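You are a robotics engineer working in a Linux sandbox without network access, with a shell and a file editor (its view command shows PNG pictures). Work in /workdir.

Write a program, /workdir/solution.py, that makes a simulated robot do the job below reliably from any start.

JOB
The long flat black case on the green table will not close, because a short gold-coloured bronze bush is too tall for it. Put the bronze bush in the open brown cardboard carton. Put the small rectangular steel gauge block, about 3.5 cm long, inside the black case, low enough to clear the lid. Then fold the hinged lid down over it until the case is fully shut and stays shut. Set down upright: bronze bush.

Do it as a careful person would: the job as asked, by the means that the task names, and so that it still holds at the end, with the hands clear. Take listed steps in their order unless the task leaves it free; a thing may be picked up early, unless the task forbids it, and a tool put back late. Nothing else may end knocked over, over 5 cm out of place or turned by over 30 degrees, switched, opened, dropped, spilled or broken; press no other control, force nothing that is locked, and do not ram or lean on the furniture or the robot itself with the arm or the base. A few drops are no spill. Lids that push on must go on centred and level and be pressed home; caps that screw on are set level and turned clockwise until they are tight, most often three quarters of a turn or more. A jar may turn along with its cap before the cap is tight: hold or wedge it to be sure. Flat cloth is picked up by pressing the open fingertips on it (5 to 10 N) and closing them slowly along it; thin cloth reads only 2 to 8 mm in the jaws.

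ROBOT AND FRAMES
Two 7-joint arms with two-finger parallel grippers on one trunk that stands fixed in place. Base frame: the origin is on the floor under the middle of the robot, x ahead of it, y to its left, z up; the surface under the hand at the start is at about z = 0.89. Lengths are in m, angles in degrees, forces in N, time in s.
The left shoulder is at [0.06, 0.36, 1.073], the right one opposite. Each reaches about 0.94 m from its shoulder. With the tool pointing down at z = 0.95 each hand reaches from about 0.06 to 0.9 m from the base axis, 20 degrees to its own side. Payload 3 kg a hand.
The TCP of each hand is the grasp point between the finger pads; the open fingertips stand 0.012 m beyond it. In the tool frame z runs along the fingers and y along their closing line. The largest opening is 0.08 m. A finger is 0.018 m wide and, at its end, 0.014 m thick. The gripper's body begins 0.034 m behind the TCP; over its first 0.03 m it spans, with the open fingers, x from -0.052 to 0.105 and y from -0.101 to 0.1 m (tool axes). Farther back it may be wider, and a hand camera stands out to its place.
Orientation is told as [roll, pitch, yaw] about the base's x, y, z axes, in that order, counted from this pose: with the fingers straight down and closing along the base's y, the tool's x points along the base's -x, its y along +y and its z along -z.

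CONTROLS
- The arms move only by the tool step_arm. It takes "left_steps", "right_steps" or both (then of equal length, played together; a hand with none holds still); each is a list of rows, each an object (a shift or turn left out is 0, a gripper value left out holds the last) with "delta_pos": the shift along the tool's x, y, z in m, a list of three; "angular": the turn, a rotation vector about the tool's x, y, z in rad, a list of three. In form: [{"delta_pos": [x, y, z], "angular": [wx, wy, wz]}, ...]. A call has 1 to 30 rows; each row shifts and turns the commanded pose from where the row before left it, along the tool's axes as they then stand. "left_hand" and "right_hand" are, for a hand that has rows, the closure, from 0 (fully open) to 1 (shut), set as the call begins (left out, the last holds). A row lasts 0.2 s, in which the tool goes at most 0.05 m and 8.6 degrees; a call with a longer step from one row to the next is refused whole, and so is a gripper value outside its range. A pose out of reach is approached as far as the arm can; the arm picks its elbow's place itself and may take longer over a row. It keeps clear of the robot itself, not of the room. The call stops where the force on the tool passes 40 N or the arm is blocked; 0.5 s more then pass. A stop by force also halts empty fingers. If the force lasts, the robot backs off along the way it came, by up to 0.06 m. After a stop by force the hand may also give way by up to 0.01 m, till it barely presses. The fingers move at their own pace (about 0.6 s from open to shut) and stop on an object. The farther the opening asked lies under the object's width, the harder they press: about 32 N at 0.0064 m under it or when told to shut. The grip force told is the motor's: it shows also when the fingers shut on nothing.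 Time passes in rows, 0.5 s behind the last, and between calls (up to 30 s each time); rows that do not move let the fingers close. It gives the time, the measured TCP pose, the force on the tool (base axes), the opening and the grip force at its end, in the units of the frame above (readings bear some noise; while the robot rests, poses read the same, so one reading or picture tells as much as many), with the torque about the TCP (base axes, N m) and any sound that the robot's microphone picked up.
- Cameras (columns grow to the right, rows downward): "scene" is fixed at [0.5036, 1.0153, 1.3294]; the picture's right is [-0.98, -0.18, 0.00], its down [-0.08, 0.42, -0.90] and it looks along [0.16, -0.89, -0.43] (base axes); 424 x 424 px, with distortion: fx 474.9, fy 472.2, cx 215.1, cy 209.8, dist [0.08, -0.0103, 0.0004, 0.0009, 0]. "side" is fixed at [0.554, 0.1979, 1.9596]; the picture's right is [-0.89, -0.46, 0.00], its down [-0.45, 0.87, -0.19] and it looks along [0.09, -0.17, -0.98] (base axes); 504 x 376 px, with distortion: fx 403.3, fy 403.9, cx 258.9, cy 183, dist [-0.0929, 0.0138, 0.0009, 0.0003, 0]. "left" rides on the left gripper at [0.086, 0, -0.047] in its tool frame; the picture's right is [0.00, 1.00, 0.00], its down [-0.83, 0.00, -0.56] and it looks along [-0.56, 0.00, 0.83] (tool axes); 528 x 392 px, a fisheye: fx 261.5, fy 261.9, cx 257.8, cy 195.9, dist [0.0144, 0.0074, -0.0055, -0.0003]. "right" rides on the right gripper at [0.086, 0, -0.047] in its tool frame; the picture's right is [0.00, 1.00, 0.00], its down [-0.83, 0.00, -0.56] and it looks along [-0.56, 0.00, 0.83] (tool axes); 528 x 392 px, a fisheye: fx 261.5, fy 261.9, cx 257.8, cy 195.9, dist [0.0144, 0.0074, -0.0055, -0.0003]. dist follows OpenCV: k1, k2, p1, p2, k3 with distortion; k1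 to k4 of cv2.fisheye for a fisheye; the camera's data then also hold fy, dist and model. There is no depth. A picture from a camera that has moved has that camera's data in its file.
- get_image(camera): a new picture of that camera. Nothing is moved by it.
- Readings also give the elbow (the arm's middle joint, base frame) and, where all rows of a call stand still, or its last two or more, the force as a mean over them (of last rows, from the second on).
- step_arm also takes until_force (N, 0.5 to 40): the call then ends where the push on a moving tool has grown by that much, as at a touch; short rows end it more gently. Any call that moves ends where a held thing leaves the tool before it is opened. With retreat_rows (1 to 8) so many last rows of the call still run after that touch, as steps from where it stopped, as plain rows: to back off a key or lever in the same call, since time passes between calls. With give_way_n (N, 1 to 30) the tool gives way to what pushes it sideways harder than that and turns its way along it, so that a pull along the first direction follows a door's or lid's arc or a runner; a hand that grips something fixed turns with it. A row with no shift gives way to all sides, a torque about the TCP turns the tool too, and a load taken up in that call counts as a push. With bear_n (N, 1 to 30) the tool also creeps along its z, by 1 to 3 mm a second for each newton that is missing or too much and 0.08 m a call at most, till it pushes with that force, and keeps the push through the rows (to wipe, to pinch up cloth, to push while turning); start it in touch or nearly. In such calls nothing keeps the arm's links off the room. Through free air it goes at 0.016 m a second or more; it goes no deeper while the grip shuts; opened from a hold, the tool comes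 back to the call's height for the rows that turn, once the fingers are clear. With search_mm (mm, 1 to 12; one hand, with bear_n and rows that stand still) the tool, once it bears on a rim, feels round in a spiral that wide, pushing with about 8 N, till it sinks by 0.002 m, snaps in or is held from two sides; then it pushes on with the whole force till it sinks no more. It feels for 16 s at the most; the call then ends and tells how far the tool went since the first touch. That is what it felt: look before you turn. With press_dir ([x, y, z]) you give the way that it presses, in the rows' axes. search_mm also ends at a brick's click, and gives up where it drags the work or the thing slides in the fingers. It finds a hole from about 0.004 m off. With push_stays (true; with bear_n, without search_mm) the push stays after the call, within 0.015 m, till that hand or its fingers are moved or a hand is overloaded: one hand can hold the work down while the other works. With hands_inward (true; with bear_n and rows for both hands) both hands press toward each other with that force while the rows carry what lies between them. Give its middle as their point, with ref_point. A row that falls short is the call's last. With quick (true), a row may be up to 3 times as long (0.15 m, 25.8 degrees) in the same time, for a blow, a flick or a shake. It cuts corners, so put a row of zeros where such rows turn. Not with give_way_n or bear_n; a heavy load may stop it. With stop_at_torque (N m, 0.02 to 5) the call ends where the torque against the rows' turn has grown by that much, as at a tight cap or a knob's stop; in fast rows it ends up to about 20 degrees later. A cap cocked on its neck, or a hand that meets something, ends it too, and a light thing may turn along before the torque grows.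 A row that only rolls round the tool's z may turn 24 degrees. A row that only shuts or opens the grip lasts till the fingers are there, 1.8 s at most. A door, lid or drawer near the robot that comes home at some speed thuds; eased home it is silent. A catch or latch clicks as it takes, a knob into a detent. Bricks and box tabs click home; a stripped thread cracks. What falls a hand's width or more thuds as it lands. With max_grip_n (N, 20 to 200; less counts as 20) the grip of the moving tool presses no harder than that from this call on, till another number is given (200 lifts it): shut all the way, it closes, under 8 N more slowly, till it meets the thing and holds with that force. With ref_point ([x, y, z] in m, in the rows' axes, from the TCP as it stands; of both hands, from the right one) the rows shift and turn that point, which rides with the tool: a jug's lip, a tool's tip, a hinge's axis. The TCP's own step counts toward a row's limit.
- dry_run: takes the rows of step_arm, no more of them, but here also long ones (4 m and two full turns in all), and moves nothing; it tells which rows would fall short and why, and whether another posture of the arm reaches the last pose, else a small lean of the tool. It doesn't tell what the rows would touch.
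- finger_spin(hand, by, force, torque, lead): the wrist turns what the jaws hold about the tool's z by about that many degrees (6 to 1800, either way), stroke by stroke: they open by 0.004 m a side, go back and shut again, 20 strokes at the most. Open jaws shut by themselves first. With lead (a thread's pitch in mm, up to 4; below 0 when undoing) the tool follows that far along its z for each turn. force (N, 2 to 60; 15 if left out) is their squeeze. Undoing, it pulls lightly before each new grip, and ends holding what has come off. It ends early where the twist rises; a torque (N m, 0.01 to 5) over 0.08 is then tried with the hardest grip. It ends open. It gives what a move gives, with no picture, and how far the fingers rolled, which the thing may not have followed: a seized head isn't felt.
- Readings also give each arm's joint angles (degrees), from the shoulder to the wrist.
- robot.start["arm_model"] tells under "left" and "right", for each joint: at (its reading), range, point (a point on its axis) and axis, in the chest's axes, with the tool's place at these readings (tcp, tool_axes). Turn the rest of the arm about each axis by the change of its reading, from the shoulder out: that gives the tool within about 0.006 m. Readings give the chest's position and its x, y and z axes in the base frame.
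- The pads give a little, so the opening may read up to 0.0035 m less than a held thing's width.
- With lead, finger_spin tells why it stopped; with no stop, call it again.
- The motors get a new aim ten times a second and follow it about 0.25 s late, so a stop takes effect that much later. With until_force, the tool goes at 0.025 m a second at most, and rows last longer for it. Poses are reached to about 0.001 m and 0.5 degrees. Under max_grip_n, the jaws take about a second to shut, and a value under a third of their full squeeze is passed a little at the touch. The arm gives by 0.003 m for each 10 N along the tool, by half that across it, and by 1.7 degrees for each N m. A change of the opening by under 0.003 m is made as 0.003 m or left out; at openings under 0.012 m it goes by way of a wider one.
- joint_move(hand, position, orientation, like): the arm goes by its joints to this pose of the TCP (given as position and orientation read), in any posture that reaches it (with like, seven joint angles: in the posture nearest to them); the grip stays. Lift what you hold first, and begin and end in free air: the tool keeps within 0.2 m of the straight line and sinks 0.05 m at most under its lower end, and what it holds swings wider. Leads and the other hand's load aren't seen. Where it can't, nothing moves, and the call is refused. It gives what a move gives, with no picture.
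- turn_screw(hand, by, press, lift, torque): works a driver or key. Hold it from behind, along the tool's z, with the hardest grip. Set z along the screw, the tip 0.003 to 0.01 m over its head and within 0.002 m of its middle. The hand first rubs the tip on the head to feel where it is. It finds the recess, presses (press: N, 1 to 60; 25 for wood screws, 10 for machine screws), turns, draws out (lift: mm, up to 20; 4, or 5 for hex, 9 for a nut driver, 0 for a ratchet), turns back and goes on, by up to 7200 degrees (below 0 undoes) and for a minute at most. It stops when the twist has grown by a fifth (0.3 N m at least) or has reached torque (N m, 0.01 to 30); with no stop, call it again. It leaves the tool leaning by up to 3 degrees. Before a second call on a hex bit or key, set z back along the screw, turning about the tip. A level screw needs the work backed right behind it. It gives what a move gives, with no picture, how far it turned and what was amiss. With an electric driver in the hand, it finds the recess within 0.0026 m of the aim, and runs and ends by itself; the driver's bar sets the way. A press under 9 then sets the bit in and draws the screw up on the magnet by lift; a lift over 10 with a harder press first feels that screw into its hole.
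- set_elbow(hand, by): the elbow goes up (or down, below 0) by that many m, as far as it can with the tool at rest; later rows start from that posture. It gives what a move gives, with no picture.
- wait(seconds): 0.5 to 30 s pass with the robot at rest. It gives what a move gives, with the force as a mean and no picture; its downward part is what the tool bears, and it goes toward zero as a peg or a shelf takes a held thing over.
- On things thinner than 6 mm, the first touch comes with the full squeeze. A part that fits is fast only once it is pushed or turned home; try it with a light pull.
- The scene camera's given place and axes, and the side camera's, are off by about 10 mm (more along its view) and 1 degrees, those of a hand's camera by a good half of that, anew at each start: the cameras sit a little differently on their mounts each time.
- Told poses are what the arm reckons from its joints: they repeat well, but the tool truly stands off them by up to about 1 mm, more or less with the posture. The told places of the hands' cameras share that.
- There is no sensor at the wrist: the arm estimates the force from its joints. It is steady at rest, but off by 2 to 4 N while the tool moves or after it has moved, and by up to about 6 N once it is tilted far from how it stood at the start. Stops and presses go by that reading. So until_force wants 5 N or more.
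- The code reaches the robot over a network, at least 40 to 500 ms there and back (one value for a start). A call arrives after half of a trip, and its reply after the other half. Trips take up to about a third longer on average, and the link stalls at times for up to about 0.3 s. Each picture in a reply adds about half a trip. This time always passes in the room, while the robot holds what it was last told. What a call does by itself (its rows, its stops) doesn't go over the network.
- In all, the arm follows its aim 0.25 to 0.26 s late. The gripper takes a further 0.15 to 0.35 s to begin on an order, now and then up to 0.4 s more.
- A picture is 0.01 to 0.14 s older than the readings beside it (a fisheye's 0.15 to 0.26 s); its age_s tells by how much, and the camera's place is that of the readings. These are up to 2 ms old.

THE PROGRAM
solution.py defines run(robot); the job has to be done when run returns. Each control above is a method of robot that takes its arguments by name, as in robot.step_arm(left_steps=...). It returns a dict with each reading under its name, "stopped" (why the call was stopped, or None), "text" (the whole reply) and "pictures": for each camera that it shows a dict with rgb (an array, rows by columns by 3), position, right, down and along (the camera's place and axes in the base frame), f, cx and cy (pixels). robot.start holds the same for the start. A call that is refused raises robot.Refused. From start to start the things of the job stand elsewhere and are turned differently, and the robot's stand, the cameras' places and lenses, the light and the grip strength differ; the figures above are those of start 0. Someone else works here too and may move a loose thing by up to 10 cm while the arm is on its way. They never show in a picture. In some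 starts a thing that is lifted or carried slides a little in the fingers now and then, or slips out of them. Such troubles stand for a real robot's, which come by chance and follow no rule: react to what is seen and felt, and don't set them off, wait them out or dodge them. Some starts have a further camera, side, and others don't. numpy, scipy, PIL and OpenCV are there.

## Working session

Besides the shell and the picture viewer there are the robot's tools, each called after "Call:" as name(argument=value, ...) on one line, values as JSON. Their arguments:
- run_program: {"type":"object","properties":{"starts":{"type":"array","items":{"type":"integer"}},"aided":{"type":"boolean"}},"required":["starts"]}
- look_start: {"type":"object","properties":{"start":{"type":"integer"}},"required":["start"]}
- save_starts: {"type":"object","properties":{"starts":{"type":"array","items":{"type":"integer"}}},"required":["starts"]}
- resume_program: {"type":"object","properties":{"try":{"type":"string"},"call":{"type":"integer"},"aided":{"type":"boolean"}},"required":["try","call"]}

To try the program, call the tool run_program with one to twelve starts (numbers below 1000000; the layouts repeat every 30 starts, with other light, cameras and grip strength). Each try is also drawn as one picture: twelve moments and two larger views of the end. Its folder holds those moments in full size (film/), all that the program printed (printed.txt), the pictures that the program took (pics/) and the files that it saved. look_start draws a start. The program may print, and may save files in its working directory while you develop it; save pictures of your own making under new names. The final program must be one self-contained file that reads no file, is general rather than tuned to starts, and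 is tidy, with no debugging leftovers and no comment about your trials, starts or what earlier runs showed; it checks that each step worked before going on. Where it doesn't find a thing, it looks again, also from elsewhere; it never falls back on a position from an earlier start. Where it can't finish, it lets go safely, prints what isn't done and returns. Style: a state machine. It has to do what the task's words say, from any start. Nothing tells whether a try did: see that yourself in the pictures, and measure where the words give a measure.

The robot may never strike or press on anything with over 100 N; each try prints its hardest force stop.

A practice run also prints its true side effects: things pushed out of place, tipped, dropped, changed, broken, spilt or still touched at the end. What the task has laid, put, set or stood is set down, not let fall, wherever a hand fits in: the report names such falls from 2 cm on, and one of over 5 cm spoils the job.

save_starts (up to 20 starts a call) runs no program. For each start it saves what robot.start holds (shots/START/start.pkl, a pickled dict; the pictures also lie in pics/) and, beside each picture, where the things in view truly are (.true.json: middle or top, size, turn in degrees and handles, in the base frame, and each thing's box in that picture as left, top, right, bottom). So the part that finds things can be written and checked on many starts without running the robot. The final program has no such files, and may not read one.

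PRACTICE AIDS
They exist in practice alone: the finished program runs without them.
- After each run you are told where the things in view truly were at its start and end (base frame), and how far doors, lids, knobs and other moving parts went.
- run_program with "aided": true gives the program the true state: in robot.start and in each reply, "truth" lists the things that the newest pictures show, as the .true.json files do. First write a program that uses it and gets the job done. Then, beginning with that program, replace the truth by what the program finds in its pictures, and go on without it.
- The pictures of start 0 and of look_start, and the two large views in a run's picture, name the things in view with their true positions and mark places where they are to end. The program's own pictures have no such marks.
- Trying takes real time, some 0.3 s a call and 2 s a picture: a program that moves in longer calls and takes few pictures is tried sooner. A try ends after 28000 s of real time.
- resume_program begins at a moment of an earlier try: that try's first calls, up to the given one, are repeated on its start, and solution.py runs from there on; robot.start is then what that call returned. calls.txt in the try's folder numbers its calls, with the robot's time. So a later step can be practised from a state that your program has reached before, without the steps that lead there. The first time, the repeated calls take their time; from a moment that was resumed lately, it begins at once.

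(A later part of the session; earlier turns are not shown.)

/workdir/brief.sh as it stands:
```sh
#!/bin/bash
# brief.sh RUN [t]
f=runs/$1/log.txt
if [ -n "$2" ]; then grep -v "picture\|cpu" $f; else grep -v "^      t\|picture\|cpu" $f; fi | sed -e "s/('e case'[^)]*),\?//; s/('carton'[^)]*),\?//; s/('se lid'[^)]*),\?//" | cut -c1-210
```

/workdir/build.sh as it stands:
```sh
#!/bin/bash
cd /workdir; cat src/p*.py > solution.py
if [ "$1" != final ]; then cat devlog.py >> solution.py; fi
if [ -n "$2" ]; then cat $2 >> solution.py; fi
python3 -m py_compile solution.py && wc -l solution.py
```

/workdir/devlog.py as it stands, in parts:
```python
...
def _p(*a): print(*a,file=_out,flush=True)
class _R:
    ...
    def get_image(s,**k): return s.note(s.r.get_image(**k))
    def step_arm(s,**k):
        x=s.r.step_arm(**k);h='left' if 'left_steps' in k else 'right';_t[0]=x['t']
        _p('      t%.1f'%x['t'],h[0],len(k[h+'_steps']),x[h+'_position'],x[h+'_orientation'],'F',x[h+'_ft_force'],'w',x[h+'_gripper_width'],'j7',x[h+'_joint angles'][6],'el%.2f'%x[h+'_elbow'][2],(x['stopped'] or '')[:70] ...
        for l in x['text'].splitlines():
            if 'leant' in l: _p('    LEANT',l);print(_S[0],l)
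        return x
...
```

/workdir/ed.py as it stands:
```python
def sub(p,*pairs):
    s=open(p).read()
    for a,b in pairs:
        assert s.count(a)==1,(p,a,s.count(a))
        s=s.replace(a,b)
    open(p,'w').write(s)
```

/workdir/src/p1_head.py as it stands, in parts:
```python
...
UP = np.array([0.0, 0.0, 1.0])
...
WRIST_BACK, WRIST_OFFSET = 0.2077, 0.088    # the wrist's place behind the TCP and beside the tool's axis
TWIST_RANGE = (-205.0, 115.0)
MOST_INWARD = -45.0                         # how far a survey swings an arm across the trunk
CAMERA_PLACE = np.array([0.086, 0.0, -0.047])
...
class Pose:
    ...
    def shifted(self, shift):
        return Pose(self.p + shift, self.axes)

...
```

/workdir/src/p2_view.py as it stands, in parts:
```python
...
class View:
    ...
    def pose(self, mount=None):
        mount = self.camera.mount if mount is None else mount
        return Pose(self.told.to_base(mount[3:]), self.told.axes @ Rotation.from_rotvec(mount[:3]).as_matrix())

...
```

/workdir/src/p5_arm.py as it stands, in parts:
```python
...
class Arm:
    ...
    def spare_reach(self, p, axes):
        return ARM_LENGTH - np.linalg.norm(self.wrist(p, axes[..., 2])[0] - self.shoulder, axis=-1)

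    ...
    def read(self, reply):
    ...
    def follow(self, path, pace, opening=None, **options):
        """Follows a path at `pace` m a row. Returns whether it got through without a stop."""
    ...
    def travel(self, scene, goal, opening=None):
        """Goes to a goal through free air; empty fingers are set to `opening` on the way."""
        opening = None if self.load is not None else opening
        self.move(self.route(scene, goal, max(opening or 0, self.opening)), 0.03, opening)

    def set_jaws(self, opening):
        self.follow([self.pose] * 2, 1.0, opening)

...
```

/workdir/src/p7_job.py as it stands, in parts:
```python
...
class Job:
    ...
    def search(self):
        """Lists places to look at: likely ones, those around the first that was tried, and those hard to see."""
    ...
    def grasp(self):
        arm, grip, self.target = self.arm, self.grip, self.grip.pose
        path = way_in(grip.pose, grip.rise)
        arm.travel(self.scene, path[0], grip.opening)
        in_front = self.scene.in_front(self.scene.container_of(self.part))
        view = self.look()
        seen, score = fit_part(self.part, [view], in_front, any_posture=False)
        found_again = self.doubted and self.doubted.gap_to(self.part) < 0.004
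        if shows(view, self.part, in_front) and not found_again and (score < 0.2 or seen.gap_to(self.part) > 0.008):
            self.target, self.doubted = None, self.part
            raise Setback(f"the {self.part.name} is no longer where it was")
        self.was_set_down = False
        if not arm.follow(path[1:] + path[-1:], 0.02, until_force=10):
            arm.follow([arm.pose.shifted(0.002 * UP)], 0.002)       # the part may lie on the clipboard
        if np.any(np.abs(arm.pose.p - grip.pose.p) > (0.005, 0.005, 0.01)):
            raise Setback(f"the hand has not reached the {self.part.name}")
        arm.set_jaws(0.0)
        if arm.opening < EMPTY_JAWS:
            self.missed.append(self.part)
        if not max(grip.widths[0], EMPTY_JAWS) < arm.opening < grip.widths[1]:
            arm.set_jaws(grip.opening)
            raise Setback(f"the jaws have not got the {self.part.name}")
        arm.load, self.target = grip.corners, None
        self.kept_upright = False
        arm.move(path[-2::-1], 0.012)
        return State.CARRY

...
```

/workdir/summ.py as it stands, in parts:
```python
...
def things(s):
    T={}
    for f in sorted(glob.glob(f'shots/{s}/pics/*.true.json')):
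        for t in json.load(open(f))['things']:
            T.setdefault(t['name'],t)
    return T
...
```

Call:
resume_program(try="035_start252", call=110, aided=true)

```text
start 252: the program ran to its end; ended at 337 s after 7 calls; force stops 0; side effects: gauge block is still touched; picture: runs/036_start252/film.png
truly, at the start (base frame, m): bronze bush middle [0.659, -0.015, 0.906], turned 90.0 degrees; parts carton top [0.573, 0.271, 0.893], turned 68.0 degrees; gauge block middle [0.924, 0.032, 0.897], turned -160.0 degrees; gauge case top [0.659, -0.015, 0.894], turned 93.0 degrees; gauge case lid middle [0.664, -0.084, 0.955], turned to 105.0 degrees (shut 0.0, open 105.0); red clipboard middle [0.559, -0.262, 0.896], turned 84.0 degrees; job list sheet middle [0.559, -0.275, 0.893], its own corners [[0.441, -0.399, 0.893], [0.65, -0.42, 0.893], [0.677, -0.151, 0.893], [0.468, -0.131, 0.893]], 100% lying open; marker pen middle [0.541, 0.177, 0.902], turned 91.0 degrees; red clipboard clip middle [0.573, -0.132, 0.901], turned to -0.0 degrees (shut 0.0, open 28.0); open parts carton middle [0.573, 0.271, 0.92], turned 68.0 degrees; black gauge case middle [0.659, -0.015, 0.899], turned 93.0 degrees; packing list sheet middle [0.861, -0.291, 0.89], its own corners [[0.943, -0.135, 0.89], [0.73, -0.173, 0.891], [0.778, -0.447, 0.89], [0.991, -0.41, 0.89]], 100% lying open; stores slip middle [0.859, -0.048, 0.89], its own corners [[0.912, -0.096, 0.89], [0.896, 0.013, 0.89], [0.807, 0.001, 0.89], [0.823, -0.108, 0.89]], 100% lying open
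truly, at the end (base frame, m): bronze bush middle [0.586, 0.316, 0.905], turned 14.0 degrees; parts carton top [0.572, 0.27, 0.893], turned 68.0 degrees; gauge block middle [0.882, 0.034, 0.935], turned -160.0 degrees; gauge case top [0.659, -0.015, 0.894], turned 93.0 degrees; gauge case lid middle [0.664, -0.084, 0.955], turned to 105.0 degrees (shut 0.0, open 105.0); stores slip middle [0.859, -0.048, 0.89], its own corners [[0.912, -0.096, 0.89], [0.896, 0.013, 0.89], [0.807, 0.001, 0.89], [0.823, -0.108, 0.89]], 100% lying open; water bottle middle [1.051, -0.07, 0.991], turned 90.0 degrees; black gauge case middle [0.659, -0.015, 0.899], turned 93.0 degrees; lid middle [1.051, -0.07, 1.09], turned 90.0 degrees; drawing sheet middle [1.085, 0.17, 0.975], its own corners [[1.198, 0.305, 0.966], [0.982, 0.312, 0.962], [0.972, 0.035, 0.976], [1.188, 0.027, 0.977]], 100% lying open; foam tray insert middle [1.17, 0.158, 0.965], turned 89.0 degrees; yellow note middle [1.16, -0.119, 0.891], its own corners [[1.2, -0.172, 0.89], [1.194, -0.062, 0.891], [1.119, -0.066, 0.89], [1.125, -0.175, 0.89]], 100% lying open; packing list sheet middle [0.861, -0.291, 0.89], its own corners [[0.943, -0.135, 0.89], [0.73, -0.173, 0.891], [0.778, -0.447, 0.89], [0.991, -0.41, 0.89]], 100% lying open; red clipboard clip middle [0.573, -0.132, 0.901], turned to -0.0 degrees (shut 0.0, open 28.0); marker pen middle [0.54, 0.176, 0.902], turned 91.0 degrees; open parts carton middle [0.572, 0.27, 0.92], turned 68.0 degrees
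truly, parts that move: gauge case lid turns from 0 (shut) to 105 (open) degrees: 105 at the start, 105 to 105 on the way, 105 at the end; red clipboard clip turns from 0 (shut) to 28 (open) degrees: -0 at the start, -0 to -0 on the way, -0 at the end
start [0.877, 0.034, 0.9445] [0.0, 47.0, 178.8] [-8.2, 73.4, 60.8, 61.1, -104.7, 45.8, -113.0] [0.3809, 0.3331, 1.125] []
up [0.8771, 0.0342, 0.9441] [0.0, 47.0, 178.8] [11.3, 58.6, 17.1, 61.8, -65.3, 26.3, -115.1] [0.3599, 0.2751, 1.1701] []
in [0.8976, 0.0345, 0.9258] [0.0, 47.0, 179.3] [12.2, 66.3, 18.1, 51.3, -62.9, 28.3, -119.9] [0.3679, 0.2669, 1.1281] []
in [0.9168, 0.0327, 0.9061] [0.0, 46.9, 178.8] [14.8, 79.2, 21.1, 31.8, -57.6, 32.2, -131.0] [0.3661, 0.248, 1.057] []
in [0.918, 0.0341, 0.9074] [0.0, 46.9, 179.3] [15.1, 79.6, 21.1, 30.6, -57.3, 32.9, -131.1] [0.3659, 0.247, 1.0539] []
up [0.918, 0.0341, 0.9074] [0.0, 46.9, 179.3] [15.1, 79.6, 21.1, 30.7, -57.3, 32.8, -131.1] [0.3659, 0.247, 1.0539] []
0.0347
out [0.876, 0.0347, 0.9455] [-0.1, 47.0, 178.8] [11.5, 58.2, 16.5, 62.3, -64.9, 26.1, -115.0] [0.3591, 0.2751, 1.1719] []
0.0347
```

```bash
cd /workdir && cat > t_zerr.py <<'EOF'
import re,glob,numpy as np
E=[]
for f in sorted(glob.glob('runs/0[23]*/log.txt')):
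    L=open(f).read().splitlines();g=None
    for i,l in enumerate(L):
        m=re.match(r'\s+grip \w+ \[([^\]]*)\]',l)
        if m: g=np.array(m.group(1).split(),float)
        if l.strip().startswith('confirm') and g is not None and i+1<len(L) and L[i+1].startswith('      t'):
            n=L[i+1];p=np.array(re.search(r'\[([^\]]*)\]',n).group(1).split(','),float)
            E.append((f[5:-8],(p-g),'stopped' in n));g=None
free=np.array([e[1] for e in E if not e[2]]);print(len(E),len(free),np.percentile(np.abs(free),[50,95,99,100],axis=0).round(4))
for e in E:
    if e[2] or np.abs(e[1]).max()>0.002: print(e[0],e[1].round(4),e[2])
EOF
python3 t_zerr.py
```

```text
250 245 [[0.0003 0.0003 0.0002]
 [0.0008 0.0008 0.0007]
 [0.0012 0.001  0.0014]
 [0.0017 0.0023 0.0049]]
020_start41 [-0.0008  0.      0.0158] True
021_start42 [0.0006 0.001  0.009 ] True
024_start48 [ 0.0005 -0.0003  0.005 ] True
026_start112 [0.0002 0.     0.0023] True
027_start121 [ 0.0005 -0.0006  0.002 ] False
027_start121 [ 0.0002 -0.0004  0.003 ] True
035_start252 [0.0017 0.0023 0.0049] False
```

```bash
cd /workdir && cat ed.py && python3 - <<'EOF'
from ed import sub
sub('src/p7_job.py',
("""        arm.travel(self.scene, path[0], grip.opening)
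        in_front""","""        arm.travel(self.scene, path[0], grip.opening)
        if arm.spare_reach(grip.pose.p, grip.pose.axes) < STRETCHED:
            arm.lift_elbow()
        in_front"""),
("""        if not arm.follow(path[1:] + path[-1:], 0.02, until_force=10):
            arm.follow([arm.pose.shifted(0.002 * UP)], 0.002)       # the part may lie on the clipboard
        if np.any(np.abs(arm.pose.p - grip.pose.p) > (0.005, 0.005, 0.01)):
""","""        touched = not arm.follow(path[1:] + path[-1:], 0.02, until_force=10)
        if touched:
            arm.follow([arm.pose.shifted(0.002 * UP)], 0.002)       # the part may lie on the clipboard
        if np.any(np.abs(arm.pose.p - grip.pose.p) > (0.005, 0.005, 0.01 if touched else 0.003)):
"""))
sub('src/p5_arm.py',
("""    def set_jaws(self, opening):
""","""    def lift_elbow(self):
        \"\"\"The elbow may have sunk to one side on the way; a stretched arm would then lie on the things.\"\"\"
        self.read(self.robot.set_elbow(hand=self.side, by=0.2))

    def set_jaws(self, opening):
"""))
sub('src/p1_head.py',
("""TWIST_RANGE = (-205.0, 115.0)
""","""STRETCHED = 0.05                            # with less reach to spare, the forearm passes low over the table
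TWIST_RANGE = (-205.0, 115.0)
"""))
sub('devlog.py',
("""    def step_arm(s,**k):""","""    def set_elbow(s,**k):
        x=s.r.set_elbow(**k);h=k['hand'];_p('      t%.1f elbow'%x['t'],x[h+'_position'],x[h+'_joint angles'],x[h+'_elbow'],x['stopped']);return x
    def step_arm(s,**k):"""))
EOF
./build.sh && awk 'length>120' src/*.py
```

```text
def sub(p,*pairs):
    s=open(p).read()
    for a,b in pairs:
        assert s.count(a)==1,(p,a,s.count(a))
        s=s.replace(a,b)
    open(p,'w').write(s)
2028 solution.py
```

Call:
run_program(starts=[252,222,282,312,153,166,183,196], aided=true)

```text
start 252: the program ran to its end; ended at 261 s after 83 calls; force stops 0; side effects: none; picture: runs/037_start252/film.png
truly, at the start (base frame, m): bronze bush middle [0.659, -0.015, 0.906], turned 90.0 degrees; parts carton top [0.573, 0.271, 0.893], turned 68.0 degrees; gauge block middle [0.924, 0.032, 0.897], turned -160.0 degrees; gauge case top [0.659, -0.015, 0.894], turned 93.0 degrees; gauge case lid middle [0.664, -0.084, 0.955], turned to 105.0 degrees (shut 0.0, open 105.0); red clipboard middle [0.559, -0.262, 0.896], turned 84.0 degrees; job list sheet middle [0.559, -0.275, 0.893], its own corners [[0.441, -0.399, 0.893], [0.65, -0.42, 0.893], [0.677, -0.151, 0.893], [0.468, -0.131, 0.893]], 100% lying open; marker pen middle [0.541, 0.177, 0.902], turned 91.0 degrees; red clipboard clip middle [0.573, -0.132, 0.901], turned to -0.0 degrees (shut 0.0, open 28.0); open parts carton middle [0.573, 0.271, 0.92], turned 68.0 degrees; black gauge case middle [0.659, -0.015, 0.899], turned 93.0 degrees; packing list sheet middle [0.861, -0.291, 0.89], its own corners [[0.943, -0.135, 0.89], [0.73, -0.173, 0.891], [0.778, -0.447, 0.89],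 [0.991, -0.41, 0.89]], 100% lying open; stores slip middle [0.859, -0.048, 0.89], its own corners [[0.912, -0.096, 0.89], [0.896, 0.013, 0.89], [0.807, 0.001, 0.89], [0.823, -0.108, 0.89]], 100% lying open
truly, at the end (base frame, m): bronze bush middle [0.59, 0.316, 0.905], turned 158.0 degrees; parts carton top [0.573, 0.271, 0.893], turned 68.0 degrees; gauge block middle [0.659, -0.018, 0.901], turned 3.0 degrees; gauge case top [0.659, -0.015, 0.894], turned 93.0 degrees; gauge case lid middle [0.661, -0.015, 0.914], turned to -0.0 degrees (shut 0.0, open 105.0)
truly, parts that move: gauge case lid turns from 0 (shut) to 105 (open) degrees: 105 at the start, -0 to 105 on the way, -0 at the end; red clipboard clip turns from 0 (shut) to 28 (open) degrees: -0 at the start, -0 to -0 on the way, -0 at the end
The job is done.
t 260.8 pictures 26 surveys 1

start 222: the program ran to its end; ended at 918 s after 283 calls; force stops 0; side effects: none; picture: runs/037_start222/film.png
truly, at the start (base frame, m): bronze bush middle [0.659, -0.015, 0.906], turned 90.0 degrees; parts carton top [0.573, 0.271, 0.893], turned 68.0 degrees; gauge block middle [0.924, 0.032, 0.897], turned -160.0 degrees; gauge case top [0.659, -0.015, 0.894], turned 93.0 degrees; gauge case lid middle [0.664, -0.084, 0.955], turned to 105.0 degrees (shut 0.0, open 105.0); job list sheet middle [0.559, -0.275, 0.893], its own corners [[0.441, -0.399, 0.893], [0.65, -0.42, 0.893], [0.677, -0.151, 0.893], [0.468, -0.131, 0.893]], 100% lying open; marker pen middle [0.541, 0.177, 0.902], turned 91.0 degrees; red clipboard middle [0.559, -0.262, 0.896], turned 84.0 degrees; open parts carton middle [0.573, 0.271, 0.92], turned 68.0 degrees; red clipboard clip middle [0.573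, -0.132, 0.901], turned to -0.0 degrees (shut 0.0, open 28.0); black gauge case middle [0.659, -0.015, 0.899], turned 93.0 degrees
truly, at the end (base frame, m): bronze bush middle [0.595, 0.282, 0.905], turned 7.0 degrees; parts carton top [0.573, 0.271, 0.893], turned 68.0 degrees; gauge block middle [0.951, 0.025, 0.897], turned -116.0 degrees; gauge case top [0.659, -0.015, 0.894], turned 93.0 degrees; gauge case lid middle [0.664, -0.084, 0.955], turned to 105.0 degrees (shut 0.0, open 105.0)
truly, parts that move: gauge case lid turns from 0 (shut) to 105 (open) degrees: 105 at the start, 105 to 105 on the way, 105 at the end; red clipboard clip turns from 0 (shut) to 28 (open) degrees: -0 at the start, -0 to -0 on the way, -0 at the end
grasp: the bronze bush is no longer where it was
grasp: the jaws have not got the gauge block
plan: no hand can take the gauge block
plan: no hand can take the gauge block
plan: no hand can take the gauge block
plan: no hand can take the gauge block
plan: no hand can take the gauge block
plan: no hand can take the gauge block
plan: no hand can take the gauge block
plan: no hand can take the gauge block
plan: no hand can take the gauge block
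plan: no hand can take the gauge block
plan: no hand can take the gauge block
plan: no hand can take the gauge block
Not done: the gauge block is not in the case; the case is not shut.
t 917.7 pictures 112 surveys 12

start 282: the program ran to its end; ended at 264 s after 84 calls; force stops 0; side effects: none; picture: runs/037_start282/film.png
truly, at the start (base frame, m): bronze bush middle [0.659, -0.015, 0.906], turned 90.0 degrees; parts carton top [0.573, 0.271, 0.893], turned 68.0 degrees; gauge block middle [0.924, 0.032, 0.897], turned -160.0 degrees; gauge case top [0.659, -0.015, 0.894], turned 93.0 degrees; gauge case lid middle [0.664, -0.084, 0.955], turned to 105.0 degrees (shut 0.0, open 105.0); open parts carton middle [0.573, 0.271, 0.92], turned 68.0 degrees; red clipboard clip middle [0.573, -0.132, 0.901], turned to -0.0 degrees (shut 0.0, open 28.0); red clipboard middle [0.559, -0.263, 0.896], turned 84.0 degrees; job list sheet middle [0.559, -0.275, 0.893], its own corners [[0.441, -0.4, 0.893], [0.65, -0.42, 0.893], [0.677, -0.151, 0.893], [0.468, -0.131, 0.893]], 100% lying open; marker pen middle [0.541, 0.176, 0.902], turned 91.0 degrees; black gauge case middle [0.659, -0.015, 0.899], turned 93.0 degrees; packing list sheet middle [0.86, -0.292, 0.89], its own corners [[0.943, -0.135, 0.89], [0.73, -0.173, 0.891], [0.778, -0.448, 0.89], [0.991, -0.41, 0.89]], 100% lying open; stores slip middle [0.859, -0.048, 0.89], its own corners [[0.912, -0.096, 0.89], [0.896, 0.013, 0.89], [0.807, 0.0, 0.89], [0.823, -0.109, 0.89]], 100% lying open
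truly, at the end (base frame, m): bronze bush middle [0.588, 0.315, 0.905], turned 157.0 degrees; parts carton top [0.573, 0.271, 0.893], turned 68.0 degrees; gauge block middle [0.655, -0.018, 0.901], turned -177.0 degrees; gauge case top [0.659, -0.016, 0.894], turned 93.0 degrees; gauge case lid middle [0.66, -0.016, 0.914], turned to -0.0 degrees (shut 0.0, open 105.0)
truly, parts that move: gauge case lid turns from 0 (shut) to 105 (open) degrees: 105 at the start, -0 to 105 on the way, -0 at the end; red clipboard clip turns from 0 (shut) to 28 (open) degrees: -0 at the start, -0 to -0 on the way, -0 at the end
The job is done.
t 263.6 pictures 26 surveys 1

start 312: the program ran to its end; ended at 403 s after 131 calls; force stops 0; side effects: none; picture: runs/037_start312/film.png
truly, at the start (base frame, m): bronze bush middle [0.659, -0.015, 0.906], turned 90.0 degrees; parts carton top [0.573, 0.271, 0.893], turned 68.0 degrees; gauge block middle [0.924, 0.032, 0.897], turned -160.0 degrees; gauge case top [0.659, -0.015, 0.894], turned 93.0 degrees; gauge case lid middle [0.664, -0.084, 0.955], turned to 105.0 degrees (shut 0.0, open 105.0); open parts carton middle [0.573, 0.271, 0.92], turned 68.0 degrees; marker pen middle [0.541, 0.176, 0.902], turned 91.0 degrees; job list sheet middle [0.559, -0.275, 0.893], its own corners [[0.441, -0.4, 0.893], [0.65, -0.42, 0.893], [0.677, -0.151, 0.893], [0.468, -0.131, 0.893]], 100% lying open; red clipboard middle [0.559, -0.263, 0.896], turned 84.0 degrees; red clipboard clip middle [0.573, -0.132, 0.901], turned to -0.0 degrees (shut 0.0, open 28.0); black gauge case middle [0.659, -0.015, 0.899], turned 93.0 degrees; packing list sheet middle [0.86, -0.292, 0.89], its own corners [[0.943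, -0.135, 0.89], [0.73, -0.173, 0.891], [0.778, -0.448, 0.89], [0.991, -0.41, 0.89]], 100% lying open
truly, at the end (base frame, m): bronze bush middle [0.589, 0.314, 0.905], turned 159.0 degrees; parts carton top [0.573, 0.271, 0.893], turned 68.0 degrees; gauge block middle [0.654, -0.02, 0.898], turned 89.0 degrees; gauge case top [0.659, -0.016, 0.894], turned 93.0 degrees; gauge case lid middle [0.661, -0.015, 0.914], turned to -0.0 degrees (shut 0.0, open 105.0)
truly, parts that move: gauge case lid turns from 0 (shut) to 105 (open) degrees: 105 at the start, -0 to 105 on the way, -0 at the end; red clipboard clip turns from 0 (shut) to 28 (open) degrees: -0 at the start, -0 to -0 on the way, -0 at the end
grasp: the jaws have not got the bronze bush
set_down: the part has slipped out of the fingers
grasp: the part has slipped out of the fingers
grasp: the part has slipped out of the fingers
The job is done.
t 402.5 pictures 41 surveys 1

start 153: the program ran to its end; ended at 250 s after 78 calls; force stops 0; side effects: none; picture: runs/037_start153/film.png
truly, at the start (base frame, m): bronze bush middle [0.659, -0.015, 0.906], turned 90.0 degrees; parts carton top [0.632, 0.504, 0.893], turned -134.0 degrees; gauge block middle [0.902, 0.113, 0.897], turned 27.0 degrees; gauge case top [0.659, -0.015, 0.894], turned 93.0 degrees; gauge case lid middle [0.664, -0.084, 0.955], turned to 105.0 degrees (shut 0.0, open 105.0); red clipboard clip middle [0.573, -0.132, 0.901], turned to -0.0 degrees (shut 0.0, open 28.0); red clipboard middle [0.559, -0.262, 0.896], turned 84.0 degrees; job list sheet middle [0.559, -0.275, 0.893], its own corners [[0.441, -0.399, 0.893], [0.65, -0.42, 0.893], [0.677, -0.151, 0.893], [0.468, -0.131, 0.893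]], 100% lying open; black gauge case middle [0.659, -0.015, 0.899], turned 93.0 degrees; open parts carton middle [0.632, 0.504, 0.92], turned -134.0 degrees; packing list sheet middle [0.861, -0.291, 0.89], its own corners [[0.943, -0.135, 0.89], [0.73, -0.173, 0.891], [0.778, -0.447, 0.89], [0.991, -0.41, 0.89]], 100% lying open; stores slip middle [0.859, -0.048, 0.89], its own corners [[0.912, -0.096, 0.89], [0.896, 0.013, 0.89], [0.807, 0.001, 0.89], [0.823, -0.108, 0.89]], 100% lying open; marker pen middle [0.697, 0.58, 0.902], turned -111.0 degrees; lid middle [1.051, -0.07, 1.09], turned 90.0 degrees
truly, at the end (base frame, m): bronze bush middle [0.597, 0.47, 0.905], turned 120.0 degrees; parts carton top [0.632, 0.504, 0.893], turned -134.0 degrees; gauge block middle [0.656, -0.018, 0.901], turned 3.0 degrees; gauge case top [0.659, -0.015, 0.894], turned 93.0 degrees; gauge case lid middle [0.661, -0.015, 0.914], turned to -0.0 degrees (shut 0.0, open 105.0); open parts carton middle [0.632, 0.504, 0.92], turned -134.0 degrees
truly, parts that move: gauge case lid turns from 0 (shut) to 105 (open) degrees: 105 at the start, -0 to 105 on the way, -0 at the end; red clipboard clip turns from 0 (shut) to 28 (open) degrees: -0 at the start, -0 to -0 on the way, -0 at the end
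grasp: the bronze bush is no longer where it was
The job is done.
t 250.0 pictures 27 surveys 1

start 166: the program ran to its end; ended at 585 s after 197 calls; force stops 0; side effects: none; picture: runs/037_start166/film.png
truly, at the start (base frame, m): bronze bush middle [0.709, -0.065, 0.906], turned 90.0 degrees; parts carton top [0.719, 0.4, 0.893], turned -80.0 degrees; gauge block middle [0.898, -0.171, 0.897], turned 115.0 degrees; gauge case top [0.709, -0.065, 0.894], turned 93.0 degrees; gauge case lid middle [0.714, -0.134, 0.955], turned to 105.0 degrees (shut 0.0, open 105.0); job list sheet middle [0.609, -0.325, 0.893], its own corners [[0.491, -0.45, 0.893], [0.7, -0.47, 0.893], [0.727, -0.201, 0.893], [0.518, -0.181, 0.893]], 100% lying open; red clipboard middle [0.609, -0.313, 0.896], turned 84.0 degrees; red clipboard clip middle [0.623, -0.182, 0.901], turned to -0.0 degrees (shut 0.0, open 28.0); open parts carton middle [0.719, 0.4, 0.92], turned -80.0 degrees; black gauge case middle [0.709, -0.065, 0.899], turned 93.0 degrees
truly, at the end (base frame, m): bronze bush middle [0.743, 0.356, 0.905], turned -17.0 degrees; parts carton top [0.719, 0.4, 0.893], turned -80.0 degrees; gauge block middle [0.71, -0.068, 0.901], turned -177.0 degrees; gauge case top [0.709, -0.066, 0.894], turned 93.0 degrees; gauge case lid middle [0.71, -0.066, 0.914], turned to -0.0 degrees (shut 0.0, open 105.0)
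truly, parts that move: gauge case lid turns from 0 (shut) to 105 (open) degrees: 105 at the start, -0 to 105 on the way, -0 at the end; red clipboard clip turns from 0 (shut) to 28 (open) degrees: -0 at the start, -0 to -0 on the way, -0 at the end
grasp: the bronze bush is no longer where it was
carry: the part has slipped out of the fingers
grasp: the part has slipped out of the fingers
grasp: the gauge block is no longer where it was
carry: the part has slipped out of the fingers
carry: the part has slipped out of the fingers
carry: the part has slipped out of the fingers
carry: the part has slipped out of the fingers
The job is done.
t 584.8 pictures 55 surveys 1

start 183: the program ran to its end; ended at 223 s after 67 calls; force stops 0; side effects: none; picture: runs/037_start183/film.png
truly, at the start (base frame, m): bronze bush middle [0.659, -0.015, 0.906], turned 90.0 degrees; parts carton top [0.632, 0.504, 0.893], turned -134.0 degrees; gauge block middle [0.902, 0.113, 0.897], turned 27.0 degrees; gauge case top [0.659, -0.015, 0.894], turned 93.0 degrees; gauge case lid middle [0.664, -0.084, 0.955], turned to 105.0 degrees (shut 0.0, open 105.0); red clipboard clip middle [0.573, -0.132, 0.901], turned to -0.0 degrees (shut 0.0, open 28.0); red clipboard middle [0.559, -0.262, 0.896], turned 84.0 degrees; job list sheet middle [0.559, -0.275, 0.893], its own corners [[0.441, -0.399, 0.893], [0.65, -0.42, 0.893], [0.677, -0.151, 0.893], [0.468, -0.131, 0.893]], 100% lying open; black gauge case middle [0.659, -0.015, 0.899], turned 93.0 degrees; open parts carton middle [0.632, 0.504, 0.92], turned -134.0 degrees
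truly, at the end (base frame, m): bronze bush middle [0.601, 0.503, 0.905], turned 140.0 degrees; parts carton top [0.632, 0.504, 0.893], turned -134.0 degrees; gauge block middle [0.657, -0.019, 0.901], turned -97.0 degrees; gauge case top [0.659, -0.015, 0.894], turned 93.0 degrees; gauge case lid middle [0.661, -0.015, 0.914], turned to -0.0 degrees (shut 0.0, open 105.0); open parts carton middle [0.632, 0.504, 0.92], turned -134.0 degrees
truly, parts that move: gauge case lid turns from 0 (shut) to 105 (open) degrees: 105 at the start, -0 to 105 on the way, -0 at the end; red clipboard clip turns from 0 (shut) to 28 (open) degrees: -0 at the start, -0 to -0 on the way, -0 at the end
The job is done.
t 223.0 pictures 22 surveys 1

start 196: the program ran to its end; ended at 215 s after 70 calls; force stops 0; side effects: none; picture: runs/037_start196/film.png
truly, at the start (base frame, m): bronze bush middle [0.709, -0.065, 0.906], turned 90.0 degrees; parts carton top [0.719, 0.4, 0.893], turned -80.0 degrees; gauge block middle [0.898, -0.171, 0.897], turned 115.0 degrees; gauge case top [0.709, -0.065, 0.894], turned 93.0 degrees; gauge case lid middle [0.714, -0.134, 0.955], turned to 105.0 degrees (shut 0.0, open 105.0); red clipboard clip middle [0.623, -0.182, 0.901], turned to -0.0 degrees (shut 0.0, open 28.0); red clipboard middle [0.609, -0.312, 0.896], turned 84.0 degrees; job list sheet middle [0.609, -0.325, 0.893], its own corners [[0.491, -0.449, 0.893], [0.7, -0.47, 0.893], [0.727, -0.201, 0.893], [0.518, -0.181, 0.893]], 100% lying open; open parts carton middle [0.719, 0.4, 0.92], turned -80.0 degrees; black gauge case middle [0.709, -0.065, 0.899], turned 93.0 degrees; marker pen middle [0.697, 0.498, 0.902], turned -57.0 degrees
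truly, at the end (base frame, m): bronze bush middle [0.744, 0.357, 0.905], turned 9.0 degrees; parts carton top [0.719, 0.4, 0.893], turned -80.0 degrees; gauge block middle [0.718, -0.073, 0.901], turned 15.0 degrees; gauge case top [0.71, -0.065, 0.894], turned 93.0 degrees; gauge case lid middle [0.711, -0.065, 0.914], turned to -0.0 degrees (shut 0.0, open 105.0)
truly, parts that move: gauge case lid turns from 0 (shut) to 105 (open) degrees: 105 at the start, -0 to 105 on the way, -0 at the end; red clipboard clip turns from 0 (shut) to 28 (open) degrees: -0 at the start, -0 to -0 on the way, -0 at the end
The job is done.
t 215.1 pictures 22 surveys 1
```

```bash
cd /workdir && for r in 037_start222 037_start252 037_start282 037_start312; do echo == $r; ./brief.sh $r t | awk '/^SEARCH step 1/{n++} n==1' | grep -v "^      t.* [lr] [0-9]* .*w 0.0[78]" | head -20 | cut -c1-200; done
```

```text
== 037_start222
SEARCH step 1
    search [('Block[0.9237, 0.0315, 110.0, 0.89, 0.014]', 0.71), ('Block[0.6095, -0.5408, 0.0, 0.89, 0.014]', 0.2), ('Block[0.6493, -0.0463, 150.0, 0.894, 0.035]', 0.18)]
INSPECT step 1
    search [('Block[0.9235, 0.0313, 110.0, 0.89, 0.014]', 0.93), ('Block[0.9227, 0.0305, 110.0, 0.89, 0.009]', 0.46), ('Block[0.844, -0.04, 90.0, 0.89, 0.035]', 0.27)]
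    truth [('e bush', [0.595, 0.282, 0.905], 7.0, 0), (' block', [0.924, 0.032, 0.897], -160.0, 0),   ]
PLAN step 1
GRASP step 1
    grip left [0.918  0.0313 0.9068] closing -91 lean -47->-47 open 0.058 skew 0 cost 5.69 direct False
      t159.8 l 13 [0.8779, 0.0318, 0.9435] [-0.1, 46.6, 178.8] F [1.9, -0.3, -1.1] w 0.0581 j7 -123.8 el1.17  
      t160.8 elbow [0.878, 0.0319, 0.9437] [23.0, 57.4, -2.5, 63.1, -42.1, 20.2, -123.8] [0.347, 0.242, 1.1742] None
    confirm Block[0.9235, 0.0305, 110.0, 0.89, 0.014] 0.8
      t165.7 l 16 [0.9178, 0.031, 0.9069] [-0.2, 47.1, 178.7] F [0.0, -0.2, -0.1] w 0.0581 j7 -135.5 el1.06  
      t167.7 l 2 [0.9178, 0.0311, 0.9068] [-0.2, 47.1, 178.7] F [-0.4, -0.1, 0.1] w 0.0 j7 -135.5 el1.06  
      t169.4 l 2 [0.9178, 0.0311, 0.9068] [-0.2, 47.1, 178.7] F [-0.4, -0.1, 0.0] w 0.0575 j7 -135.5 el1.06  
    !! Setback('the jaws have not got the gauge block')
RECOVER step 1
      t175.0 l 25 [0.8741, 0.0313, 0.9475] [-0.2, 47.1, 178.7] F [0.9, -0.5, -1.2] w 0.0575 j7 -122.1 el1.18  
INSPECT step 1
    search [('Block[0.9495, 0.0235, 155.0, 0.89, 0.014]', 0.82), ('Block[0.951, 0.0213, 155.0, 0.89, 0.009]', 0.45), ('Block[0.8572, -0.0545, 0.0, 0.89, 0.035]', 0.27)]
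    truth [('e bush', [0.595, 0.282, 0.905], 7.0, 0), (' block', [0.951, 0.025, 0.897], -116.0, 0),   ]
== 037_start252
SEARCH step 1
    search [('Block[0.9237, 0.033, 110.0, 0.89, 0.014]', 0.67), ('Block[0.6577, -0.043, 75.0, 0.894, 0.035]', 0.27), ('Block[0.665, 0.0133, 155.0, 0.894, 0.014]', 0.19)]
INSPECT step 1
    search [('Block[0.9227, 0.0328, 110.0, 0.89, 0.014]', 0.97), ('Block[0.922, 0.032, 110.0, 0.89, 0.009]', 0.49), ('Block[0.8575, -0.0002, 10.0, 0.89, 0.035]', 0.32)]
    truth [('e bush', [0.59, 0.316, 0.905], 158.0, 0), (' block', [0.924, 0.032, 0.897], -160.0, 0),   ]
PLAN step 1
GRASP step 1
    grip left [0.9173 0.0328 0.9068] closing -91 lean -47->-47 open 0.058 skew 0 cost 5.69 direct False
      t130.3 l 15 [0.8768, 0.0339, 0.9443] [0.3, 47.1, 179.2] F [-0.4, 0.8, 1.1] w 0.0581 j7 -118.7 el1.18  
      t131.3 elbow [0.8768, 0.034, 0.9445] [18.4, 57.1, 4.7, 63.1, -52.3, 21.8, -118.7] [0.3519, 0.256, 1.176] None
    confirm Block[0.9235, 0.032, 110.0, 0.89, 0.014] 0.77
      t135.4 l 12 [0.9171, 0.0328, 0.906] [0.3, 47.0, 179.2] F [-0.6, 1.5, 0.8] w 0.0581 j7 -132.6 el1.06  
      t137.3 l 2 [0.9173, 0.0333, 0.9063] [-0.2, 47.0, 178.9] F [-0.3, 2.2, 0.9] w 0.0347 j7 -132.8 el1.06  
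      t140.6 l 13 [0.8765, 0.0333, 0.9443] [0.0, 46.8, 179.0] F [-0.4, 0.5, 1.4] w 0.0347 j7 -119.2 el1.18  
CARRY step 1
      t146.0 l 23 [0.7434, 0.1372, 0.9584] [0.2, 47.1, -110.8] F [1.9, 2.2, 0.6] w 0.0347 j7 -63.6 el1.25  
SET_DOWN step 1
      t149.0 l 4 [0.7582, 0.175, 0.9222] [0.2, 47.1, -110.8] F [0.7, 2.8, 1.1] w 0.0347 j7 -62.8 el1.24  
      t152.4 l 15 [0.7588, 0.1744, 0.9068] [-0.4, 46.8, -111.2] F [0.4, 3.6, 1.8] w 0.0347 j7 -62.5 el1.24 stopped in row 13 (left hand): the force on the tool changed by as muc 
      t153.8 l 2 [0.7588, 0.1744, 0.9068] [-0.4, 46.8, -111.2] F [0.2, 3.9, 1.7] w 0.0577 j7 -62.5 el1.24  
== 037_start282
SEARCH step 1
    search [('Block[0.9282, 0.0353, 115.0, 0.89, 0.009]', 0.63), ('Block[0.5335, 0.0005, 100.0, 0.894, 0.035]', 0.25), ('Block[0.654, -0.0395, 10.0, 0.894, 0.035]', 0.18)]
INSPECT step 1
    search [('Block[0.9242, 0.032, 110.0, 0.89, 0.014]', 0.92), ('Block[0.9527, 0.071, 170.0, 0.89, 0.035]', 0.4), ('Block[0.9235, 0.0305, 115.0, 0.89, 0.009]', 0.4)]
    truth [('e bush', [0.588, 0.315, 0.905], 157.0, 0), (' block', [0.924, 0.032, 0.897], -160.0, 0),   ]
PLAN step 1
GRASP step 1
    grip left [0.9188 0.0321 0.9068] closing -91 lean -47->-47 open 0.058 skew 0 cost 5.69 direct False
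      t132.1 l 15 [0.879, 0.0332, 0.9441] [0.2, 47.0, 179.1] F [0.3, 1.6, 0.1] w 0.0575 j7 -119.2 el1.17  
      t132.9 elbow [0.8789, 0.0331, 0.9443] [17.9, 57.8, 5.7, 62.1, -52.6, 22.4, -119.2] [0.3539, 0.2569, 1.1718] None
    confirm Block[0.9242, 0.0313, 110.0, 0.89, 0.014] 0.86
      t138.3 l 18 [0.9186, 0.0322, 0.9069] [-0.1, 47.2, 178.8] F [-1.0, 0.5, -0.7] w 0.0575 j7 -134.1 el1.05  
      t140.4 l 2 [0.9186, 0.0322, 0.9069] [-0.1, 47.2, 178.8] F [-1.0, 0.4, -0.4] w 0.0347 j7 -134.1 el1.05  
      t144.8 l 19 [0.879, 0.0324, 0.9441] [-0.3, 46.7, 179.2] F [0.1, -0.3, 0.6] w 0.0347 j7 -119.3 el1.17  
CARRY step 1
      t150.0 l 22 [0.7524, 0.1353, 0.9589] [0.2, 47.1, -99.5] F [-2.8, 0.1, -0.5] w 0.0347 j7 -61.5 el1.21  
SET_DOWN step 1
      t152.9 l 4 [0.7595, 0.1745, 0.9217] [0.2, 47.0, -98.9] F [-2.7, -0.5, 1.1] w 0.0347 j7 -59.7 el1.21  
      t156.2 l 14 [0.7593, 0.1745, 0.9067] [0.2, 47.1, -99.0] F [-2.4, -1.0, 2.3] w 0.0347 j7 -58.9 el1.20 stopped in row 14 (left hand): the force on the tool changed by as muc 
      t157.6 l 2 [0.7594, 0.1746, 0.9067] [-0.3, 46.7, -99.4] F [-2.2, -0.5, 1.8] w 0.0577 j7 -59.4 el1.20  
== 037_start312
SEARCH step 1
    search [('Block[0.9237, 0.0308, 110.0, 0.89, 0.014]', 0.75), ('Block[0.9238, 0.0293, 110.0, 0.89, 0.014]', 0.6), ('Block[0.4647, -0.4477, 0.0, 0.89, 0.035]', 0.21)]
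INSPECT step 1
    search [('Block[0.9235, 0.0305, 110.0, 0.89, 0.014]', 0.91), ('Block[0.8665, -0.0655, 0.0, 0.89, 0.035]', 0.53), ('Block[0.922, 0.0298, 110.0, 0.89, 0.009]', 0.38)]
    truth [('e bush', [0.589, 0.314, 0.905], 159.0, 0), (' block', [0.924, 0.032, 0.897], -160.0, 0),   ]
PLAN step 1
GRASP step 1
    grip left [0.918  0.0306 0.9068] closing -91 lean -47->-47 open 0.058 skew 0 cost 5.69 direct False
      t167.2 l 14 [0.8773, 0.0307, 0.9442] [-0.2, 46.9, 178.6] F [0.5, 0.5, 0.3] w 0.058 j7 -119.3 el1.17  
      t168.3 elbow [0.8773, 0.0309, 0.9443] [18.0, 57.7, 5.9, 62.2, -52.8, 22.7, -119.3] [0.3528, 0.256, 1.173] None
    confirm Block[0.9235, 0.0305, 110.0, 0.89, 0.014] 0.91
      t173.7 l 18 [0.9179, 0.031, 0.9066] [0.2, 47.1, 179.2] F [0.2, 0.4, 1.4] w 0.058 j7 -133.9 el1.05  
      t175.6 l 2 [0.9179, 0.031, 0.9066] [0.2, 47.1, 179.2] F [0.5, 0.5, 1.5] w 0.0345 j7 -133.9 el1.05  
      t180.2 l 19 [0.8787, 0.031, 0.9443] [0.1, 47.1, 179.2] F [0.2, 1.3, -0.1] w 0.0345 j7 -118.7 el1.17  
CARRY step 1
      t187.1 l 30 [0.8406, 0.0972, 0.9997] [30.3, -21.2, -88.5] F [-1.1, 0.6, 0.8] w 0.0345 j7 -62.3 el1.26  
      t193.8 l 30 [0.7679, 0.2253, 1.0002] [0.0, 47.1, 80.0] F [-0.1, 0.4, -1.4] w 0.0343 j7 67.6 el1.26  
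      t195.4 l 4 [0.7682, 0.2248, 0.9598] [-0.1, 47.0, 79.9] F [0.2, -0.6, 0.1] w 0.0343 j7 65.1 el1.25  
SET_DOWN step 1
      t198.7 l 4 [0.7606, 0.1857, 0.9218] [-0.2, 47.0, 80.4] F [-1.4, 0.6, 0.8] w 0.0343 j7 64.2 el1.24  
```

```bash
cd /workdir && grep -n " 16[0-9]\.[0-9] s\| 159" runs/037_start222/calls.txt; cat > exp9.py <<'EOF'

def run(robot):
    a=Arm(robot,'left')
    def blk(tag):
        x=robot.get_image(camera='left');t=[t for t in x['truth'] if t['name']=='gauge block']
        if not t:
            x=robot.get_image(camera='scene');t=[t for t in x['truth'] if t['name']=='gauge block']
        print(tag,a.pose.p,a.opening,x['left_grasp_force'],[(q.get('now',q['centre']),q.get('yaw'),q.get('tilt')) for q in t])
    blk('before')
    for w in (0.044,0.040,0.036,0.033,0.029,0.0):
        a.set_jaws(w);blk(w)
EOF
./build.sh final exp9.py
```

```text
50:50 159.8 s step_arm
51:51 160.8 s set_elbow
52:52 160.9 s get_image
53:53 165.7 s step_arm
54:54 167.7 s step_arm
55:55 169.4 s step_arm
1984 solution.py
```

Call:
resume_program(try="037_start222", call=53, aided=true)

```text
start 222: the program crashed; ended at 166 s after 1 calls; force stops 0; side effects: none; picture: runs/038_start222/film.png
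truly, at the start (base frame, m): bronze bush middle [0.659, -0.015, 0.906], turned 90.0 degrees; parts carton top [0.573, 0.271, 0.893], turned 68.0 degrees; gauge block middle [0.924, 0.032, 0.897], turned -160.0 degrees; gauge case top [0.659, -0.015, 0.894], turned 93.0 degrees; gauge case lid middle [0.664, -0.084, 0.955], turned to 105.0 degrees (shut 0.0, open 105.0); job list sheet middle [0.559, -0.275, 0.893], its own corners [[0.441, -0.399, 0.893], [0.65, -0.42, 0.893], [0.677, -0.151, 0.893], [0.468, -0.131, 0.893]], 100% lying open; marker pen middle [0.541, 0.177, 0.902], turned 91.0 degrees; red clipboard middle [0.559, -0.262, 0.896], turned 84.0 degrees; open parts carton middle [0.573, 0.271, 0.92], turned 68.0 degrees; red clipboard clip middle [0.573, -0.132, 0.901], turned to -0.0 degrees (shut 0.0, open 28.0); black gauge case middle [0.659, -0.015, 0.899], turned 93.0 degrees
truly, at the end (base frame, m): bronze bush middle [0.595, 0.282, 0.905], turned 7.0 degrees; parts carton top [0.573, 0.271, 0.893], turned 68.0 degrees; gauge block middle [0.924, 0.032, 0.897], turned -160.0 degrees; gauge case top [0.659, -0.015, 0.894], turned 93.0 degrees; gauge case lid middle [0.664, -0.084, 0.955], turned to 105.0 degrees (shut 0.0, open 105.0); stores slip middle [0.859, -0.048, 0.89], its own corners [[0.912, -0.096, 0.89], [0.896, 0.013, 0.89], [0.807, 0.001, 0.89], [0.823, -0.108, 0.89]], 100% lying open; water bottle middle [1.051, -0.07, 0.991], turned 90.0 degrees; drawing sheet middle [1.085, 0.17, 0.975], its own corners [[1.198, 0.305, 0.966], [0.982, 0.312, 0.962], [0.972, 0.035, 0.976], [1.188, 0.027, 0.977]], 100% lying open; lid middle [1.051, -0.07, 1.09], turned 90.0 degrees; black gauge case middle [0.659, -0.015, 0.899], turned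 93.0 degrees; yellow note middle [1.16, -0.119, 0.891], its own corners [[1.2, -0.172, 0.89], [1.194, -0.062, 0.891], [1.119, -0.066, 0.89], [1.125, -0.175, 0.89]], 100% lying open; foam tray insert middle [1.17, 0.158, 0.965], turned 89.0 degrees; packing list sheet middle [0.861, -0.291, 0.89], its own corners [[0.943, -0.135, 0.89], [0.73, -0.173, 0.891], [0.778, -0.447, 0.89], [0.991, -0.41, 0.89]], 100% lying open; chrome wrench middle [1.099, 0.357, 0.959], turned -180.0 degrees; red clipboard clip middle [0.573, -0.132, 0.901], turned to -0.0 degrees (shut 0.0, open 28.0); steel socket middle [1.191, -0.258, 0.906], turned 90.0 degrees
truly, parts that move: gauge case lid turns from 0 (shut) to 105 (open) degrees: 105 at the start, 105 to 105 on the way, 105 at the end; red clipboard clip turns from 0 (shut) to 28 (open) degrees: -0 at the start, -0 to -0 on the way, -0 at the end
Traceback (most recent call last):
  File "solution.py", line 1982, in run
    blk('before')
    ~~~^^^^^^^^^^
  File "solution.py", line 1981, in blk
    print(tag,a.pose.p,a.opening,x['left_grasp_force'],[(q.get('now',q['centre']),q.get('yaw'),q.get('tilt')) for q in t])
                                 ~^^^^^^^^^^^^^^^^^^^^
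KeyError: 'left_grasp_force'
```

```bash
cd /workdir && sed -i "s/x\['left_grasp_force'\],//" exp9.py && ./build.sh final exp9.py
```

```text
1984 solution.py
```

Call:
resume_program(try="037_start222", call=53, aided=true)

```text
start 222: the program ran to its end; ended at 176 s after 13 calls; force stops 0; side effects: gauge block is still touched; picture: runs/039_start222/film.png
truly, at the start (base frame, m): bronze bush middle [0.659, -0.015, 0.906], turned 90.0 degrees; parts carton top [0.573, 0.271, 0.893], turned 68.0 degrees; gauge block middle [0.924, 0.032, 0.897], turned -160.0 degrees; gauge case top [0.659, -0.015, 0.894], turned 93.0 degrees; gauge case lid middle [0.664, -0.084, 0.955], turned to 105.0 degrees (shut 0.0, open 105.0); job list sheet middle [0.559, -0.275, 0.893], its own corners [[0.441, -0.399, 0.893], [0.65, -0.42, 0.893], [0.677, -0.151, 0.893], [0.468, -0.131, 0.893]], 100% lying open; marker pen middle [0.541, 0.177, 0.902], turned 91.0 degrees; red clipboard middle [0.559, -0.262, 0.896], turned 84.0 degrees; open parts carton middle [0.573, 0.271, 0.92], turned 68.0 degrees; red clipboard clip middle [0.573, -0.132, 0.901], turned to -0.0 degrees (shut 0.0, open 28.0); black gauge case middle [0.659, -0.015, 0.899], turned 93.0 degrees
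truly, at the end (base frame, m): bronze bush middle [0.595, 0.282, 0.905], turned 7.0 degrees; parts carton top [0.573, 0.271, 0.893], turned 68.0 degrees; gauge block middle [0.924, 0.031, 0.897], turned -159.0 degrees; gauge case top [0.659, -0.015, 0.894], turned 93.0 degrees; gauge case lid middle [0.664, -0.084, 0.955], turned to 105.0 degrees (shut 0.0, open 105.0); stores slip middle [0.859, -0.048, 0.89], its own corners [[0.912, -0.096, 0.89], [0.896, 0.013, 0.89], [0.807, 0.001, 0.89], [0.823, -0.108, 0.89]], 100% lying open; water bottle middle [1.051, -0.07, 0.991], turned 90.0 degrees; drawing sheet middle [1.085, 0.17, 0.975], its own corners [[1.198, 0.305, 0.966], [0.982, 0.312, 0.962], [0.972, 0.035, 0.976], [1.188, 0.027, 0.977]], 100% lying open; lid middle [1.051, -0.07, 1.09], turned 90.0 degrees; black gauge case middle [0.659, -0.015, 0.899], turned 93.0 degrees; yellow note middle [1.16, -0.119, 0.891], its own corners [[1.2, -0.172, 0.89], [1.194, -0.062, 0.891], [1.119, -0.066, 0.89], [1.125, -0.175, 0.89]], 100% lying open; foam tray insert middle [1.17, 0.158, 0.965], turned 89.0 degrees; packing list sheet middle [0.861, -0.291, 0.89], its own corners [[0.943, -0.135, 0.89], [0.73, -0.173, 0.891], [0.778, -0.447, 0.89], [0.991, -0.41, 0.89]], 100% lying open; chrome wrench middle [1.099, 0.357, 0.959], turned -180.0 degrees; red clipboard clip middle [0.573, -0.132, 0.901], turned to -0.0 degrees (shut 0.0, open 28.0); steel socket middle [1.191, -0.258, 0.906], turned 90.0 degrees
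truly, parts that move: gauge case lid turns from 0 (shut) to 105 (open) degrees: 105 at the start, 105 to 105 on the way, 105 at the end; red clipboard clip turns from 0 (shut) to 28 (open) degrees: -0 at the start, -0 to -0 on the way, -0 at the end
before [0.9179 0.0307 0.9069] 0.0581 [([0.924, 0.032, 0.897], -160.0, 0)]
0.044 [0.9179 0.0308 0.9069] 0.0439 [([0.924, 0.032, 0.897], -160.0, 0)]
0.04 [0.9179 0.0308 0.9069] 0.0401 [([0.924, 0.032, 0.897], -160.0, 0)]
0.036 [0.9179 0.0308 0.9069] 0.036 [([0.924, 0.031, 0.897], -159.0, 0)]
0.033 [0.9179 0.0308 0.9069] 0.0354 [([0.924, 0.031, 0.897], -159.0, 0)]
0.029 [0.9179 0.0308 0.9069] 0.0347 [([0.924, 0.031, 0.897], -159.0, 0)]
0.0 [0.9179 0.0308 0.9069] 0.0347 [([0.924, 0.031, 0.897], -159.0, 0)]
```

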